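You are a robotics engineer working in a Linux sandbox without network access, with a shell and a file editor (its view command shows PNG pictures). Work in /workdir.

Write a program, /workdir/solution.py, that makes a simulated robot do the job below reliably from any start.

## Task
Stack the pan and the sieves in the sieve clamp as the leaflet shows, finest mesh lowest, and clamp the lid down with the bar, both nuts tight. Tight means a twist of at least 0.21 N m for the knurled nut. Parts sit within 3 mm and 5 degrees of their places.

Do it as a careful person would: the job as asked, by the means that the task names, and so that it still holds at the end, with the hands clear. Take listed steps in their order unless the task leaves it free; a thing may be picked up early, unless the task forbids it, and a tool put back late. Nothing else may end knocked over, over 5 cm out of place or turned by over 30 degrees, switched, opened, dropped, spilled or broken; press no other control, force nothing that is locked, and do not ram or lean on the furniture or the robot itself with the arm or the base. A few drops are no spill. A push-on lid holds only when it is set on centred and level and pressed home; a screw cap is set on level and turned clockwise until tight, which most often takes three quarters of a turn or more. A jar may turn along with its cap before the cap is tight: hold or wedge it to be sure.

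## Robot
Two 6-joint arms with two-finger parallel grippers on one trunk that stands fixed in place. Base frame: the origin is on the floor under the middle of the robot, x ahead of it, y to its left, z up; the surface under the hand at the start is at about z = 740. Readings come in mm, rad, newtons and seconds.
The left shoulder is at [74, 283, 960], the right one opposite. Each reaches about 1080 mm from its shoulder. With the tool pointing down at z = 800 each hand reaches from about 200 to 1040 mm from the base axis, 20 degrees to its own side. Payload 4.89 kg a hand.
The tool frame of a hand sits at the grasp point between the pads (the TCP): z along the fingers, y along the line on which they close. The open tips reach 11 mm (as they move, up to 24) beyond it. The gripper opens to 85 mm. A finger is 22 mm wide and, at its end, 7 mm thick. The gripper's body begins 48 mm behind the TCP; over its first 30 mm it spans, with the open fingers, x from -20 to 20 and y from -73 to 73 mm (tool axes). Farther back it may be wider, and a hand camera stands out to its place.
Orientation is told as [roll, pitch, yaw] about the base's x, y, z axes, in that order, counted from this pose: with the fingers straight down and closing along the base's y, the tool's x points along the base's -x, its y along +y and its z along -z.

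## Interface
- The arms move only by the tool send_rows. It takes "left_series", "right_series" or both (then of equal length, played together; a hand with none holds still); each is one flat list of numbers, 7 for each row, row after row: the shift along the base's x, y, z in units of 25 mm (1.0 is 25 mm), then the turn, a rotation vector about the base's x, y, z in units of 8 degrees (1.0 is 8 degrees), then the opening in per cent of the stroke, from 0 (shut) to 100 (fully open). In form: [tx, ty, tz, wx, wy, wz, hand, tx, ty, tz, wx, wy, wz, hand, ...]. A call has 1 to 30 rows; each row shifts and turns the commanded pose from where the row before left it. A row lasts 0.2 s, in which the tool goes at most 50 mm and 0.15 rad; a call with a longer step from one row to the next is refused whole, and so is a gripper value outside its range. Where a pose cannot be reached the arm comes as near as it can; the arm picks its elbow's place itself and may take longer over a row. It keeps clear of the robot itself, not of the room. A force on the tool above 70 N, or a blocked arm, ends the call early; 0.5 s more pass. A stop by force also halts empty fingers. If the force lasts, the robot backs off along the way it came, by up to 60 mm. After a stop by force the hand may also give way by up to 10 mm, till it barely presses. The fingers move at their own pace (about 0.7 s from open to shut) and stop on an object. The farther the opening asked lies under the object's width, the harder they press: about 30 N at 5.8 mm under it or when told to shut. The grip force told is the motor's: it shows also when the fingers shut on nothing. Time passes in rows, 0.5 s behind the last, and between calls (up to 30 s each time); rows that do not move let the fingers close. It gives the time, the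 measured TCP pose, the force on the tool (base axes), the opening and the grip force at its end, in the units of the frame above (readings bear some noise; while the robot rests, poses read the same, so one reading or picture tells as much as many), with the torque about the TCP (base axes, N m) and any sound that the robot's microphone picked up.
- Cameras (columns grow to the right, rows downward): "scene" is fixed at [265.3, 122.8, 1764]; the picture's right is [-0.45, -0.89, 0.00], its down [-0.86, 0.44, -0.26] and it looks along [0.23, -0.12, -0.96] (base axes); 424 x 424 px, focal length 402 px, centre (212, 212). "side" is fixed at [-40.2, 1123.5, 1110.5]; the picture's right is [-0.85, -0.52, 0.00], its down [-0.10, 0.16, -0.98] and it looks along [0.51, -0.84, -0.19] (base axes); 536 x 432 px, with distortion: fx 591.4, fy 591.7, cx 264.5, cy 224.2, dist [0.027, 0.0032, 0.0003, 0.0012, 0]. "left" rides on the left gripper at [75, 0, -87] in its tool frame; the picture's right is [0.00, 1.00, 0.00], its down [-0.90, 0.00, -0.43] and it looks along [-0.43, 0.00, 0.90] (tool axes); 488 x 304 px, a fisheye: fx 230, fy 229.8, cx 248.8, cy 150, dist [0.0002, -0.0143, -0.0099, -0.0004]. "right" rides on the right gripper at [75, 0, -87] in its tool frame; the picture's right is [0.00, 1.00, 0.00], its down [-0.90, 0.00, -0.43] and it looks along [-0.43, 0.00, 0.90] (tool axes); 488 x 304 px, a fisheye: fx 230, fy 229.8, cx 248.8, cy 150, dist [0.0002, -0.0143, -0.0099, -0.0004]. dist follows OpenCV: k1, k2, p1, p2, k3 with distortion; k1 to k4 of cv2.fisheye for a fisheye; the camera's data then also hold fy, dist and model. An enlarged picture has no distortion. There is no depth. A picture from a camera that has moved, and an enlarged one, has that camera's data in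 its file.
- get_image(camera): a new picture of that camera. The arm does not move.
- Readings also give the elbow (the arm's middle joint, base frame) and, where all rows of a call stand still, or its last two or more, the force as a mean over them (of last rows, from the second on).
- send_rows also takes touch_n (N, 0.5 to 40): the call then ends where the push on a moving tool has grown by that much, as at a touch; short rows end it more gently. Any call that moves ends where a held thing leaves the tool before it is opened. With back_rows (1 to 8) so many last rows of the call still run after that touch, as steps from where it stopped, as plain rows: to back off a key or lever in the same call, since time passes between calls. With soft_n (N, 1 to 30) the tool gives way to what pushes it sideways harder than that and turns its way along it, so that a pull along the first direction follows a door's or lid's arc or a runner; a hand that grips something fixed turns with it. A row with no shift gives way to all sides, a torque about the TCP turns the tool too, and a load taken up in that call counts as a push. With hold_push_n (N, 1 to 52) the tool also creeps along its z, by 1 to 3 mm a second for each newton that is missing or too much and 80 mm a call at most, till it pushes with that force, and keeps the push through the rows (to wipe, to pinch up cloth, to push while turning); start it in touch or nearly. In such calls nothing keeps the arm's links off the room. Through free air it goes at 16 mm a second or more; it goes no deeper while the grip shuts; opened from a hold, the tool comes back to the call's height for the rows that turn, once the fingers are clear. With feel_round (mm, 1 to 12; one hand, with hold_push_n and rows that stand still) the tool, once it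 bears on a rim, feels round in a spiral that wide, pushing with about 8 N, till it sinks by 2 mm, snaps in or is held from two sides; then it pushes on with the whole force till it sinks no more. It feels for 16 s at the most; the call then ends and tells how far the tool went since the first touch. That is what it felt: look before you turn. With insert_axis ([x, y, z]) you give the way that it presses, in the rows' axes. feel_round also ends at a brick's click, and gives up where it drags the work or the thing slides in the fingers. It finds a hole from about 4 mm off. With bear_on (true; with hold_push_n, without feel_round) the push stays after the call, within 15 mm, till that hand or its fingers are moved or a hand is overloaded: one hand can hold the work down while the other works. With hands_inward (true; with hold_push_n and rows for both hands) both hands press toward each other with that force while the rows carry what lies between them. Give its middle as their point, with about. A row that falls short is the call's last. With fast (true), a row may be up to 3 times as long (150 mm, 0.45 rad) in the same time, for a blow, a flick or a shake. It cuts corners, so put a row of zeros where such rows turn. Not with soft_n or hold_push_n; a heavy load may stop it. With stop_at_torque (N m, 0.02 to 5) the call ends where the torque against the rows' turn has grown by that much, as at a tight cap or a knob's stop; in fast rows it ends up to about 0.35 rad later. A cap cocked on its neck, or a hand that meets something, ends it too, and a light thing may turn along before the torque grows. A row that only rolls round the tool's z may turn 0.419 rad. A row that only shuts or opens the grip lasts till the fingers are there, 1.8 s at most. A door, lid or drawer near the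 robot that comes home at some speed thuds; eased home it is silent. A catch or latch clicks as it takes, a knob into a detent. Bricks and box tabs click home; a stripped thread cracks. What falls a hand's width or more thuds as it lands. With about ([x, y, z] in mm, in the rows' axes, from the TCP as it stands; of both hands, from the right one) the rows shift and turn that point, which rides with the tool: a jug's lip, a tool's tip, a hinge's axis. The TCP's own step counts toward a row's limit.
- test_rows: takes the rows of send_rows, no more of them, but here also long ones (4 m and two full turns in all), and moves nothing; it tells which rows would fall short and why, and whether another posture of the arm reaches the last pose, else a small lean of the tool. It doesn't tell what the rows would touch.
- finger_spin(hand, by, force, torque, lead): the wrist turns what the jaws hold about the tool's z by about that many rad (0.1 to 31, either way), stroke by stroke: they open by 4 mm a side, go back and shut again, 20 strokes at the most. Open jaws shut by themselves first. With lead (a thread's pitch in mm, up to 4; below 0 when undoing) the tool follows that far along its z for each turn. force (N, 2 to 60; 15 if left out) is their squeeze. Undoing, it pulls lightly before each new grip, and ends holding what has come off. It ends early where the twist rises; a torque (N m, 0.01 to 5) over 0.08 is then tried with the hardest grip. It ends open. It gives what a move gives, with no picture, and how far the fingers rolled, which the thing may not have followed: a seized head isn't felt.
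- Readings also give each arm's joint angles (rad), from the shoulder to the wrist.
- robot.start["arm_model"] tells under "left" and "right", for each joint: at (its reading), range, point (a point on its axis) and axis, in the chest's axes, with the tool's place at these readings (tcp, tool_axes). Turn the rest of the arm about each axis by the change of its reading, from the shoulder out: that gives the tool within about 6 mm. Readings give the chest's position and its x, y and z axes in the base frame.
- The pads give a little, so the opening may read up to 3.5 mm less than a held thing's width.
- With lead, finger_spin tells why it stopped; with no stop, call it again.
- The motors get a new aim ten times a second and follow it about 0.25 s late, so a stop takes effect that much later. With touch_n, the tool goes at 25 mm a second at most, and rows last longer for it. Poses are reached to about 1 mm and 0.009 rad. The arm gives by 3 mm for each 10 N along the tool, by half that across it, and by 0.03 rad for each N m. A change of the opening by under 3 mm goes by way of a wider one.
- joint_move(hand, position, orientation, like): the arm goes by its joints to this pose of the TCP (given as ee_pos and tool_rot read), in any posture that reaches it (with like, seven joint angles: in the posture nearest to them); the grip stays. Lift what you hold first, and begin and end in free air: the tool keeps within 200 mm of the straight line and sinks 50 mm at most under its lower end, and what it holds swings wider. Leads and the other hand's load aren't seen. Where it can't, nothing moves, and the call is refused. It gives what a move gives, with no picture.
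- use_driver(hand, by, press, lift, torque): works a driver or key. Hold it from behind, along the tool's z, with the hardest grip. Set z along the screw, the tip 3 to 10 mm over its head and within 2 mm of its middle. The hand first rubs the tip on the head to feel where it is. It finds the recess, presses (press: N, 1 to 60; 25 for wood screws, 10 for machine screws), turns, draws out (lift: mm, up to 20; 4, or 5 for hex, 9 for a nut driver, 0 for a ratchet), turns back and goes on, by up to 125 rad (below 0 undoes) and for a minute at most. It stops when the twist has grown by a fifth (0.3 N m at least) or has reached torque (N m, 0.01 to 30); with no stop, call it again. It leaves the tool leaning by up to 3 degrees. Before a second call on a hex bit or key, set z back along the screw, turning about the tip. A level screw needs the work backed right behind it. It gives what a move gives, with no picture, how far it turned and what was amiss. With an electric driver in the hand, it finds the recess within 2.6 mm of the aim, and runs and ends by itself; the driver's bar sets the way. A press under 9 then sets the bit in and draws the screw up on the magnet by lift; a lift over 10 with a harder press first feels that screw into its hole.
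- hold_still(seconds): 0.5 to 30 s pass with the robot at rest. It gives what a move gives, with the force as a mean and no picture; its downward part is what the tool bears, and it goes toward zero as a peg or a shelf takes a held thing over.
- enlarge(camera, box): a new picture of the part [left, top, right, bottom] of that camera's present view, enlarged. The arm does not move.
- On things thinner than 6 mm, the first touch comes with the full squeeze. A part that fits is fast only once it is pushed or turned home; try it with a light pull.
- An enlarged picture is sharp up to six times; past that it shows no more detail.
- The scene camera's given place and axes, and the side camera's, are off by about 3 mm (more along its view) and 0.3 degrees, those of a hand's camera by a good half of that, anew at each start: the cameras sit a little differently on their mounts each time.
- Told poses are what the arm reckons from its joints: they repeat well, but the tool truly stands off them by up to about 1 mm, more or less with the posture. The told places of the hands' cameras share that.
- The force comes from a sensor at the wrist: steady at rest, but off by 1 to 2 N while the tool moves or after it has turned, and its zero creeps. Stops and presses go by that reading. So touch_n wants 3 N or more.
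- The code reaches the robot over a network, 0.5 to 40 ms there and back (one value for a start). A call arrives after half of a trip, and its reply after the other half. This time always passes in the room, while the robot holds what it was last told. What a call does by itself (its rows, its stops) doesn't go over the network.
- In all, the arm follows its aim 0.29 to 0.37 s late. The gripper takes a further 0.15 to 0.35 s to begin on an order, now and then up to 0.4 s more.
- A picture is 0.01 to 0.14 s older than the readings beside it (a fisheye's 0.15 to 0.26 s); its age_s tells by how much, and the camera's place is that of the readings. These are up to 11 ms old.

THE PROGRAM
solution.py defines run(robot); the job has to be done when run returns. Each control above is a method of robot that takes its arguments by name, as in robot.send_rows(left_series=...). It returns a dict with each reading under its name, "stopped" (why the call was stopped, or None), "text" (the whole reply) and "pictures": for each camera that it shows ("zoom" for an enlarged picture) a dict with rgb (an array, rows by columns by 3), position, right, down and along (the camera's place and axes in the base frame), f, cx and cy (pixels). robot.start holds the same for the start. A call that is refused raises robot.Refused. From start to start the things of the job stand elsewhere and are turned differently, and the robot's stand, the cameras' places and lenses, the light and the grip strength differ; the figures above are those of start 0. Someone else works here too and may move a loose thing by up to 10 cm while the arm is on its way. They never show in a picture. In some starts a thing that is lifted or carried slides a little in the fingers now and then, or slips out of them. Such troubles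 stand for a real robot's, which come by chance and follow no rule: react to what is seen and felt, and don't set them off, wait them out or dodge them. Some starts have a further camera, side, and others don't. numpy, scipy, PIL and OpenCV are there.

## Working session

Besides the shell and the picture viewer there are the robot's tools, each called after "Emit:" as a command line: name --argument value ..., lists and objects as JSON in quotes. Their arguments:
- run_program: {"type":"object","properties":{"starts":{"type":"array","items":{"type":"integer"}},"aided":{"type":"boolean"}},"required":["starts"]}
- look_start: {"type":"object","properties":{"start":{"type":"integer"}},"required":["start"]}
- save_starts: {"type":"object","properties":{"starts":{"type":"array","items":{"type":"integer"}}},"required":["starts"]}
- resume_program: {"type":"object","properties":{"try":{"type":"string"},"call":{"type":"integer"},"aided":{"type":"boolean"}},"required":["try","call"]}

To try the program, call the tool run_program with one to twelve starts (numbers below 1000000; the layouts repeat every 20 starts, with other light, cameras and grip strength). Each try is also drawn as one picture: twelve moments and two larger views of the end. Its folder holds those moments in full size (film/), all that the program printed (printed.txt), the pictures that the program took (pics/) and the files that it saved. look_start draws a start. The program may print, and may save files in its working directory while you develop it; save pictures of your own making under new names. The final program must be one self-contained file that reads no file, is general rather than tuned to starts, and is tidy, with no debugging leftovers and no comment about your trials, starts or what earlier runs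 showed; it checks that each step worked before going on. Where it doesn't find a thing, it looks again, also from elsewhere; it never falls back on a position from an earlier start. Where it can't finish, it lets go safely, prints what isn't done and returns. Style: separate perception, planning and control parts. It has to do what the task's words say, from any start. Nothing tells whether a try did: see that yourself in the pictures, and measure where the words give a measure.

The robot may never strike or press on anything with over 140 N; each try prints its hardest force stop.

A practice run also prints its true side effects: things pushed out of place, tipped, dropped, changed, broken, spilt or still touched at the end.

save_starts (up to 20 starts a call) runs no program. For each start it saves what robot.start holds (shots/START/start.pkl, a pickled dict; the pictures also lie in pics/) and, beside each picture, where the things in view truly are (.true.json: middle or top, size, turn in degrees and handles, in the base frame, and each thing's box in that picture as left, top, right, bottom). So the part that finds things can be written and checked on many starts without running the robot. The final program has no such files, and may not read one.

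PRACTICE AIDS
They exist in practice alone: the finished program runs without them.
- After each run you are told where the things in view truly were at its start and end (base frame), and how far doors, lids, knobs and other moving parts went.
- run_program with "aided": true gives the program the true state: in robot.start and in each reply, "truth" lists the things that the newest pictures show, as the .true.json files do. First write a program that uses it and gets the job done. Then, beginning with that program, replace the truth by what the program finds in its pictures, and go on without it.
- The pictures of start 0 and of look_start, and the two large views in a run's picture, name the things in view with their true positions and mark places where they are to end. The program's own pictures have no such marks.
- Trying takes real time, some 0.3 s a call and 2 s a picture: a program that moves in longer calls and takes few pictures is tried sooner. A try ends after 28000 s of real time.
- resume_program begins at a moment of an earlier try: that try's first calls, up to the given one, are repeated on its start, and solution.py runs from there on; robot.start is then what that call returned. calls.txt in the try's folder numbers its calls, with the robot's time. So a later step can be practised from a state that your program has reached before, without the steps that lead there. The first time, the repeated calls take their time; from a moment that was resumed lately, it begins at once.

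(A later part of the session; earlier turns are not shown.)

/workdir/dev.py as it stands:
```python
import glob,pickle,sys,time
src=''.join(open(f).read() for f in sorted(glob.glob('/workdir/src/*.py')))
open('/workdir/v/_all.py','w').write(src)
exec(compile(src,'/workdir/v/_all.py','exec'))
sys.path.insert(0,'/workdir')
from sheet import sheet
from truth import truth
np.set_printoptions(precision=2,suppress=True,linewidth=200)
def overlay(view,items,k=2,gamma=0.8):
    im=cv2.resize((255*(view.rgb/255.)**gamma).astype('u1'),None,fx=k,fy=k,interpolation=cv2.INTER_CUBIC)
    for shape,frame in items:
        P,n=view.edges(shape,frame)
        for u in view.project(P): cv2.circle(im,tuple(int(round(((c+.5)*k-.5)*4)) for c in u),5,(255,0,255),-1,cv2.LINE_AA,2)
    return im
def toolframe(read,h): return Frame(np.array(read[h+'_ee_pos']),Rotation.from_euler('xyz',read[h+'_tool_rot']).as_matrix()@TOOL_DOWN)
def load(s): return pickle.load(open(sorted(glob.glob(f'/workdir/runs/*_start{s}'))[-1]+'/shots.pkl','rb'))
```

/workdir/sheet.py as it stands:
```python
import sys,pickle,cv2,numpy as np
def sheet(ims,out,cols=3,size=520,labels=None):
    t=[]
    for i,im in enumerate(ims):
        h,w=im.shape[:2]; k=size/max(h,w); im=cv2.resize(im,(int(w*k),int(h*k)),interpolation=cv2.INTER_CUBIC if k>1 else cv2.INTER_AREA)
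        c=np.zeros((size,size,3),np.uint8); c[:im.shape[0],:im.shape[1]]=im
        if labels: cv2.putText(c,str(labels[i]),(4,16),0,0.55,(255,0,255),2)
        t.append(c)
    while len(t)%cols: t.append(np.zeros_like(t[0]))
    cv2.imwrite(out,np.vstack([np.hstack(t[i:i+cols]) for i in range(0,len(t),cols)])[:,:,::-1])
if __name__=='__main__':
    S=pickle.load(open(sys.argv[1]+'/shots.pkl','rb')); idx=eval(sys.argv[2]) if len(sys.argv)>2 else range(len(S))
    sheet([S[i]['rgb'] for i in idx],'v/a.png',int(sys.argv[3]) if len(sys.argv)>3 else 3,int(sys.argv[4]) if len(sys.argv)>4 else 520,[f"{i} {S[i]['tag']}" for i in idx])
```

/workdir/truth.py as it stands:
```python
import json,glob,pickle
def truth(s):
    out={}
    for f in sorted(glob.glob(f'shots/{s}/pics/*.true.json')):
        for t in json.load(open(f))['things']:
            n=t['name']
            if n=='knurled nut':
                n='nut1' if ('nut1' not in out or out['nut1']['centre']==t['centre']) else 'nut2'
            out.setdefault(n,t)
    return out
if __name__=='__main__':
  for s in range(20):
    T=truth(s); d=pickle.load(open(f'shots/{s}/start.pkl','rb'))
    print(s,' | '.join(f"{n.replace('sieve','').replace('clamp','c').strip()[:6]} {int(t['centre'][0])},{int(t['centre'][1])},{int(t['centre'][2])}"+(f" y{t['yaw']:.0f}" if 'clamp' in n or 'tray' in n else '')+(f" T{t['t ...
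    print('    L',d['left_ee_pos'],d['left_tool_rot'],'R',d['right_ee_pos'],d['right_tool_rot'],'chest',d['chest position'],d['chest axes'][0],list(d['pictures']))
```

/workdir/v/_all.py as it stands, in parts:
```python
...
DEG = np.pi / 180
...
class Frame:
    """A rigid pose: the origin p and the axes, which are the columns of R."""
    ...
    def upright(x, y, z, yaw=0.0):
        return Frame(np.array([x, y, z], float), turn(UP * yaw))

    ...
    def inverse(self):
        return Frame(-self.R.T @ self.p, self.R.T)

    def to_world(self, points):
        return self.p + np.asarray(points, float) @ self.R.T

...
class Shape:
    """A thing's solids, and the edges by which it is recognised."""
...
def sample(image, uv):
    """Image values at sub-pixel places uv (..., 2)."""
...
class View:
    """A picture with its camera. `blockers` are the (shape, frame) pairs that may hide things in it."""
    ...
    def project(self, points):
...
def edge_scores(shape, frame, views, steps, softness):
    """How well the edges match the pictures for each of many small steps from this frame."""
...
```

View /workdir/v/a.png

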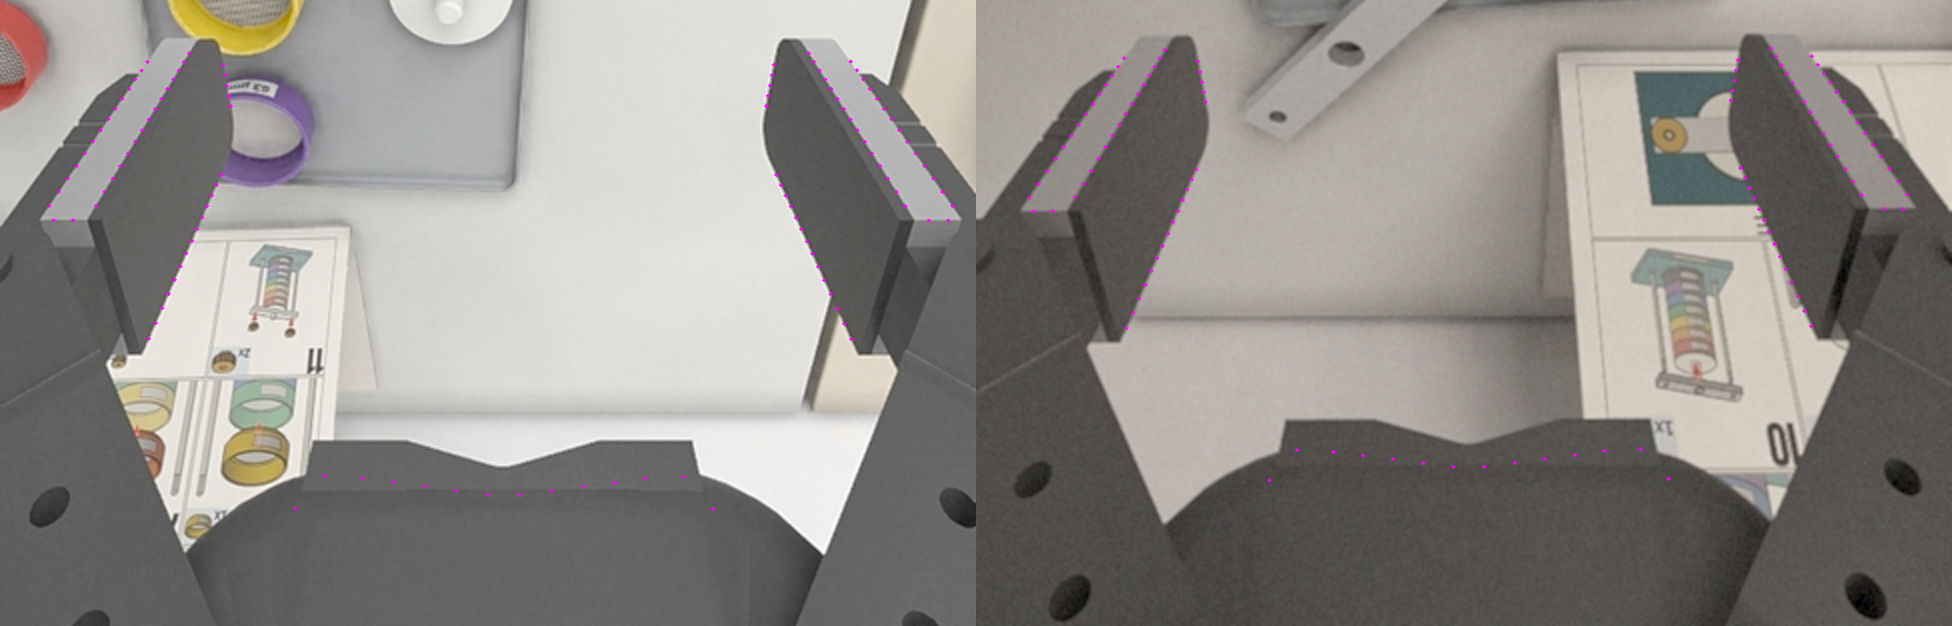

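```bash
cd /workdir && sed -i 's/^q=np.array.*/q=np.array([44.1,49.2,11,-10.7,10.5,-26.8,17.5,-53.3,13.8,7,1.3])/' ex/pads.py && python3 ex/pads.py | tail -16
```

```text
3 {'Y1': 43.97, 'Y2': 49.09, 'Xn': 11.29, 'Xf': -10.7, 'Zt': 10.51, 'Zb': -26.98, 'Xp': 10.51, 'Zp': -48.98, 'Yp': 15.32, 'Yv': 7.86, 'Zv': 2.09} med 0.1
2 {'Y1': 43.98, 'Y2': 49.1, 'Xn': 11.28, 'Xf': -10.7, 'Zt': 10.51, 'Zb': -26.97, 'Xp': 10.54, 'Zp': -49.0, 'Yp': 15.31, 'Yv': 7.87, 'Zv': 2.09} med 0.098
2 {'Y1': 43.99, 'Y2': 49.11, 'Xn': 11.27, 'Xf': -10.7, 'Zt': 10.51, 'Zb': -26.96, 'Xp': 10.57, 'Zp': -49.01, 'Yp': 15.31, 'Yv': 7.86, 'Zv': 2.09} med 0.097
1.5 {'Y1': 44.0, 'Y2': 49.12, 'Xn': 11.27, 'Xf': -10.7, 'Zt': 10.51, 'Zb': -26.95, 'Xp': 10.54, 'Zp': -48.99, 'Yp': 15.31, 'Yv': 7.86, 'Zv': 2.09} med 0.095
sd [0.1  0.11 0.27 0.24 0.39 0.41 0.35 0.42 0.06 0.04 0.01]
per line [-0.03, -0.03, 0.02, 0.02, -0.0, -0.01, -0.0, 0.05, -0.02, -0.02, 0.01, 0.03, 0.01, 0.02, 0.02, 0.0] [0.14, 0.11, 0.16, 0.08, 0.14, 0.09, 0.06, 0.31, 0.16, 0.12, 0.18, 0.06, 0.14, 0.14, 0.07, 0.34]
[ 0.   -0.14  0.   -0.03 -0.09 -0.04] [1.15 1.22 1.75 0.1  0.14 0.1 ]
[[ 0.23  0.33 -0.83 -0.14 -0.07 -0.1 ]
 [ 0.93 -2.5  -0.87 -0.08 -0.12  0.04]
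 [ 2.27  1.53 -0.25 -0.08 -0.05 -0.15]
 [-1.42 -0.97 -0.71  0.15 -0.08 -0.1 ]
 [-0.36 -1.67  1.23 -0.09 -0.21 -0.02]
 [ 1.3  -0.91  0.86  0.02 -0.11  0.03]
 [-1.77  0.45  3.42 -0.27  0.01  0.  ]
 [-1.86  0.64  3.17  0.1   0.28 -0.1 ]]
true cam / told cam [ 74.91   0.01 -87.51  75.04  -0.23 -87.39] [1.19 1.1  1.68 0.44 0.53 0.13]
```

View /workdir/v/a.png

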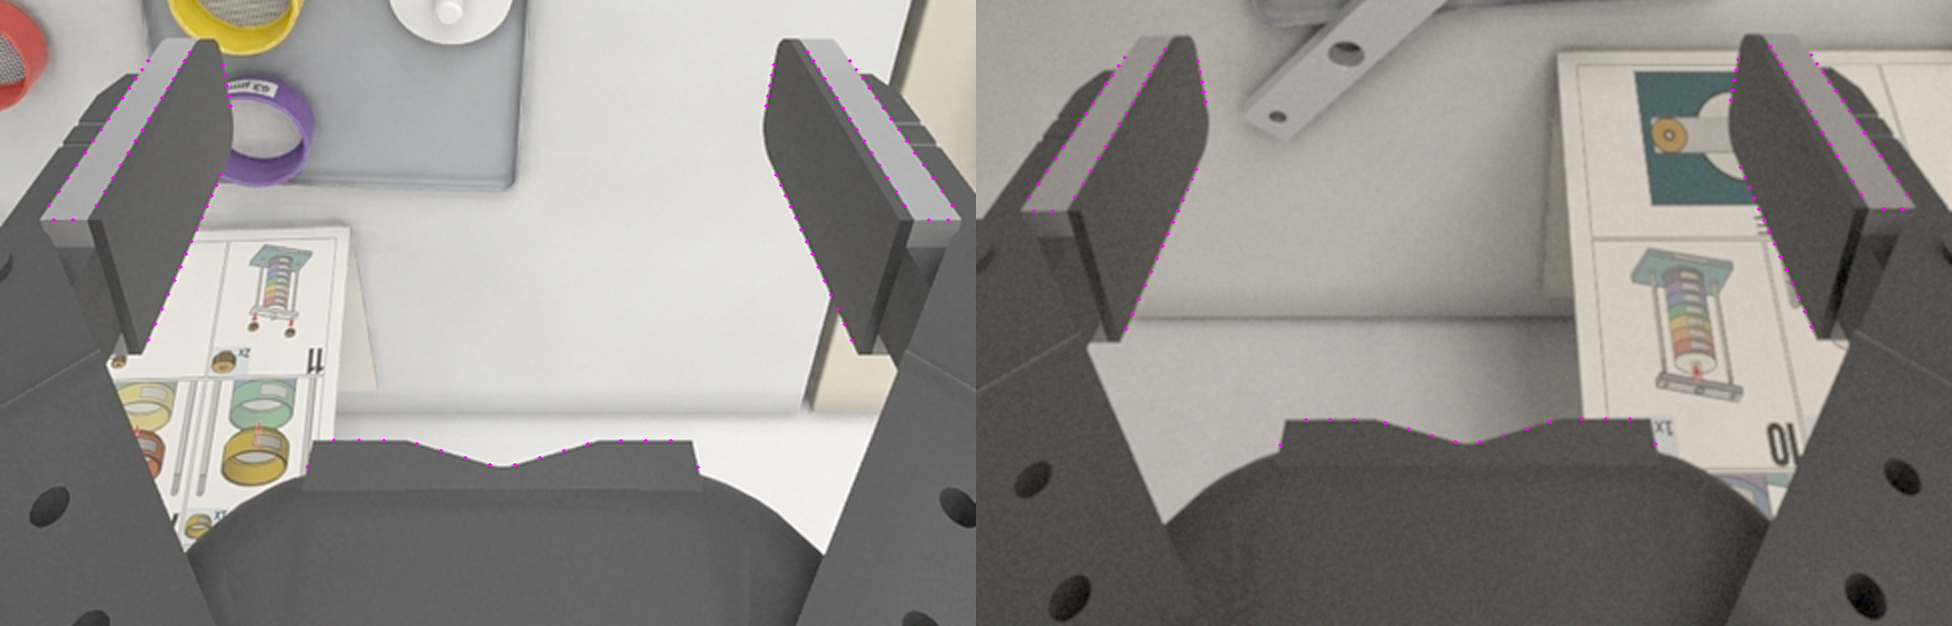

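```bash
cd /workdir && python3 - <<'E'
exec(open('dev.py').read())
np.set_printoptions(precision=3)
for s in (0,3):
    S=pickle.load(open(f'runs/011_start{s}/shots.pkl','rb'))
    R0=None
    for p in S[5:]:
        v=View(p); T=toolframe(p['read'],p['cam']); c=T.inverse()@v.camera
        R0=c.R if R0 is None else R0
        print(p['cam'],c.p,Rotation.from_matrix(c.R@R0.T).as_rotvec()/DEG,p['read'][p['cam']+'_ee_pos'],p['read'][p['cam']+'_tool_rot'],p['position'],p['along'])
E
```

```text
left [ 74.826   0.135 -87.15 ] [0. 0. 0.] [249.6, 500.5, 900.5] [0.0, -0.002, -1.569] [249.6 575.5 987.5] [ 0.002 -0.432 -0.902]
left [ 75.305  -0.381 -87.103] [ 0.168 -0.033 -0.045] [544.3, 64.9, 1010.5] [0.005, 0.0, 0.783] [ 491.5   11.2 1097.6] [ 0.303  0.306 -0.902]
left [ 75.487   0.117 -87.151] [ 0.109  0.083 -0.017] [514.3, 64.8, 990.6] [0.0, -0.002, 2.354] [ 567.6   11.1 1077.6] [-0.304  0.306 -0.902]
left [ 74.775   0.067 -87.351] [ 0.094 -0.042 -0.006] [573.8, 64.7, 989.4] [0.002, 0.002, -0.784] [ 520.9  117.3 1076.9] [ 0.305 -0.302 -0.903]
left [ 75.095   0.322 -87.4  ] [0.06  0.023 0.018] [543.6, 64.8, 1009.8] [0.002, 0.0, -2.358] [ 596.9  117.7 1097.2] [-0.303 -0.305 -0.903]
left [ 74.674  -0.274 -87.352] [ 0.061 -0.047  0.006] [464.0, 64.5, 1058.7] [0.002, 0.002, -0.002] [ 389.5   64.2 1146.2] [ 0.429  0.001 -0.903]
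left [ 74.674  -0.274 -87.352] [ 0.061 -0.047  0.006] [464.0, 64.5, 1058.7] [0.002, 0.002, -0.002] [ 389.5   64.2 1146.2] [ 0.429  0.001 -0.903]
left [ 74.674  -0.274 -87.352] [ 0.061 -0.047  0.006] [464.0, 64.5, 1058.7] [0.002, 0.002, -0.002] [ 389.5   64.2 1146.2] [ 0.429  0.001 -0.903]
left [ 74.651   0.16  -87.499] [0. 0. 0.] [250.1, 499.7, 900.2] [0.002, -0.004, -1.567] [249.8 574.7 987.4] [ 0.004 -0.433 -0.901]
left [ 75.165  -0.634 -87.499] [-0.014 -0.077 -0.071] [703.6, 49.3, 1009.8] [-0.002, 0.0, 0.784] [ 650.7   -4.1 1097.3] [ 0.306  0.303 -0.902]
left [ 75.377  -0.25  -87.3  ] [-0.012 -0.02  -0.013] [673.6, 49.2, 989.1] [0.0, 0.0, 2.351] [ 726.8   -4.2 1076.4] [-0.303  0.305 -0.903]
left [ 75.128   0.054 -87.25 ] [ 0.042 -0.097  0.01 ] [734.1, 49.3, 988.4] [0.002, 0.002, -0.787] [ 681.1  102.3 1075.8] [ 0.304 -0.303 -0.903]
left [ 75.2     0.134 -87.25 ] [-0.019 -0.095 -0.039] [703.6, 48.8, 1008.7] [0.0, 0.002, -2.361] [ 757.   101.5 1096.1] [-0.304 -0.303 -0.903]
left [ 74.74   -0.049 -87.225] [ 0.012 -0.042 -0.082] [623.6, 48.7, 1057.8] [-0.002, -0.003, -0.005] [ 548.6   49.2 1144.8] [ 0.433 -0.003 -0.901]
left [ 74.74   -0.049 -87.225] [ 0.012 -0.045 -0.082] [623.6, 48.7, 1057.8] [-0.002, -0.003, -0.005] [ 548.6   49.2 1144.8] [ 0.433 -0.003 -0.901]
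left [ 74.74   -0.049 -87.225] [ 0.012 -0.045 -0.082] [623.6, 48.7, 1057.8] [-0.002, -0.003, -0.005] [ 548.6   49.2 1144.8] [ 0.433 -0.003 -0.901]
```

```bash
cd /workdir && cat > ex/leaf.py <<'E'
exec(open('dev.py').read())
L={104:(925,45,0),106:(975,45,0),108:(960,-69,2),111:(925,41,-1),113:(978,-10,1),117:(925,-55,0),118:(975,-55,0)}
VS={s:[View(p) for p in load(s)[5:]] for s in L}
def shape(q):
    x0,z0,x1,z1,w=q; c=[(x0,w,z0),(x0,-w,z0),(x1,-w,z1),(x1,w,z1)]
    return Shape([],lines=list(zip(c,c[1:]+c[:1])),spacing=8)
def score(q):
    return np.mean([edge_scores(shape(q),Frame.upright(x,y,740,a*DEG),VS[s],np.zeros((1,6)),SOFT)[0] for s,(x,y,a) in L.items()])
from scipy.optimize import minimize
best=[]
SOFT=5
for x1 in (10,25,40,55,70): 
  for z1 in (250,262): best.append((score([-95,2,x1,z1,210]),x1,z1))
print(sorted(best)[::-1][:3])
q=np.array([-95,2,max(best)[1],max(best)[2],210.])
for SOFT in (4,2):
    r=minimize(lambda q:-score(q),q,method='Nelder-Mead',options=dict(maxfev=60,initial_simplex=np.vstack([q,q+4*np.eye(5)]))); q=r.x; print(q,r.fun)
ims=[]
for s in (104,118):
    x,y,a=L[s]; F=Frame.upright(x,y,740,a*DEG)
    l=np.hypot(q[2]-q[0],q[3]-q[1]); t=np.arange(l+20,-20,-.5)/l; ys=np.arange(230,-230,-.5)
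    P=F.to_world(np.stack(np.broadcast_arrays((q[0]+t*(q[2]-q[0]))[:,None],ys[None],(q[1]+t*(q[3]-q[1]))[:,None]),-1))
    out=np.zeros(P.shape,'u1')
    for v in VS[s]:
        uv=v.project(P); m=((uv>2)&(uv<v.size-3)).all(-1); out[m]=sample(v.rgb,uv)[m]
    ims.append(out); print(l)
cv2.imwrite('v/a.png',np.hstack(ims)[:,:,::-1])
E
time python3 ex/leaf.py
```

```text
[(np.float64(0.3908267140446782), 55, 262), (np.float64(0.34799466193312156), 70, 250), (np.float64(0.34059136615580604), 55, 250)]
[-94.97   1.36  55.13 263.14 209.08] -0.4231106732738986
[-95.37   2.15  55.4  262.71 210.49] -0.51440911161476
301.0406045966343
301.0406045966343
real	0m7.976s
user	0m7.695s
sys	0m0.312s
```

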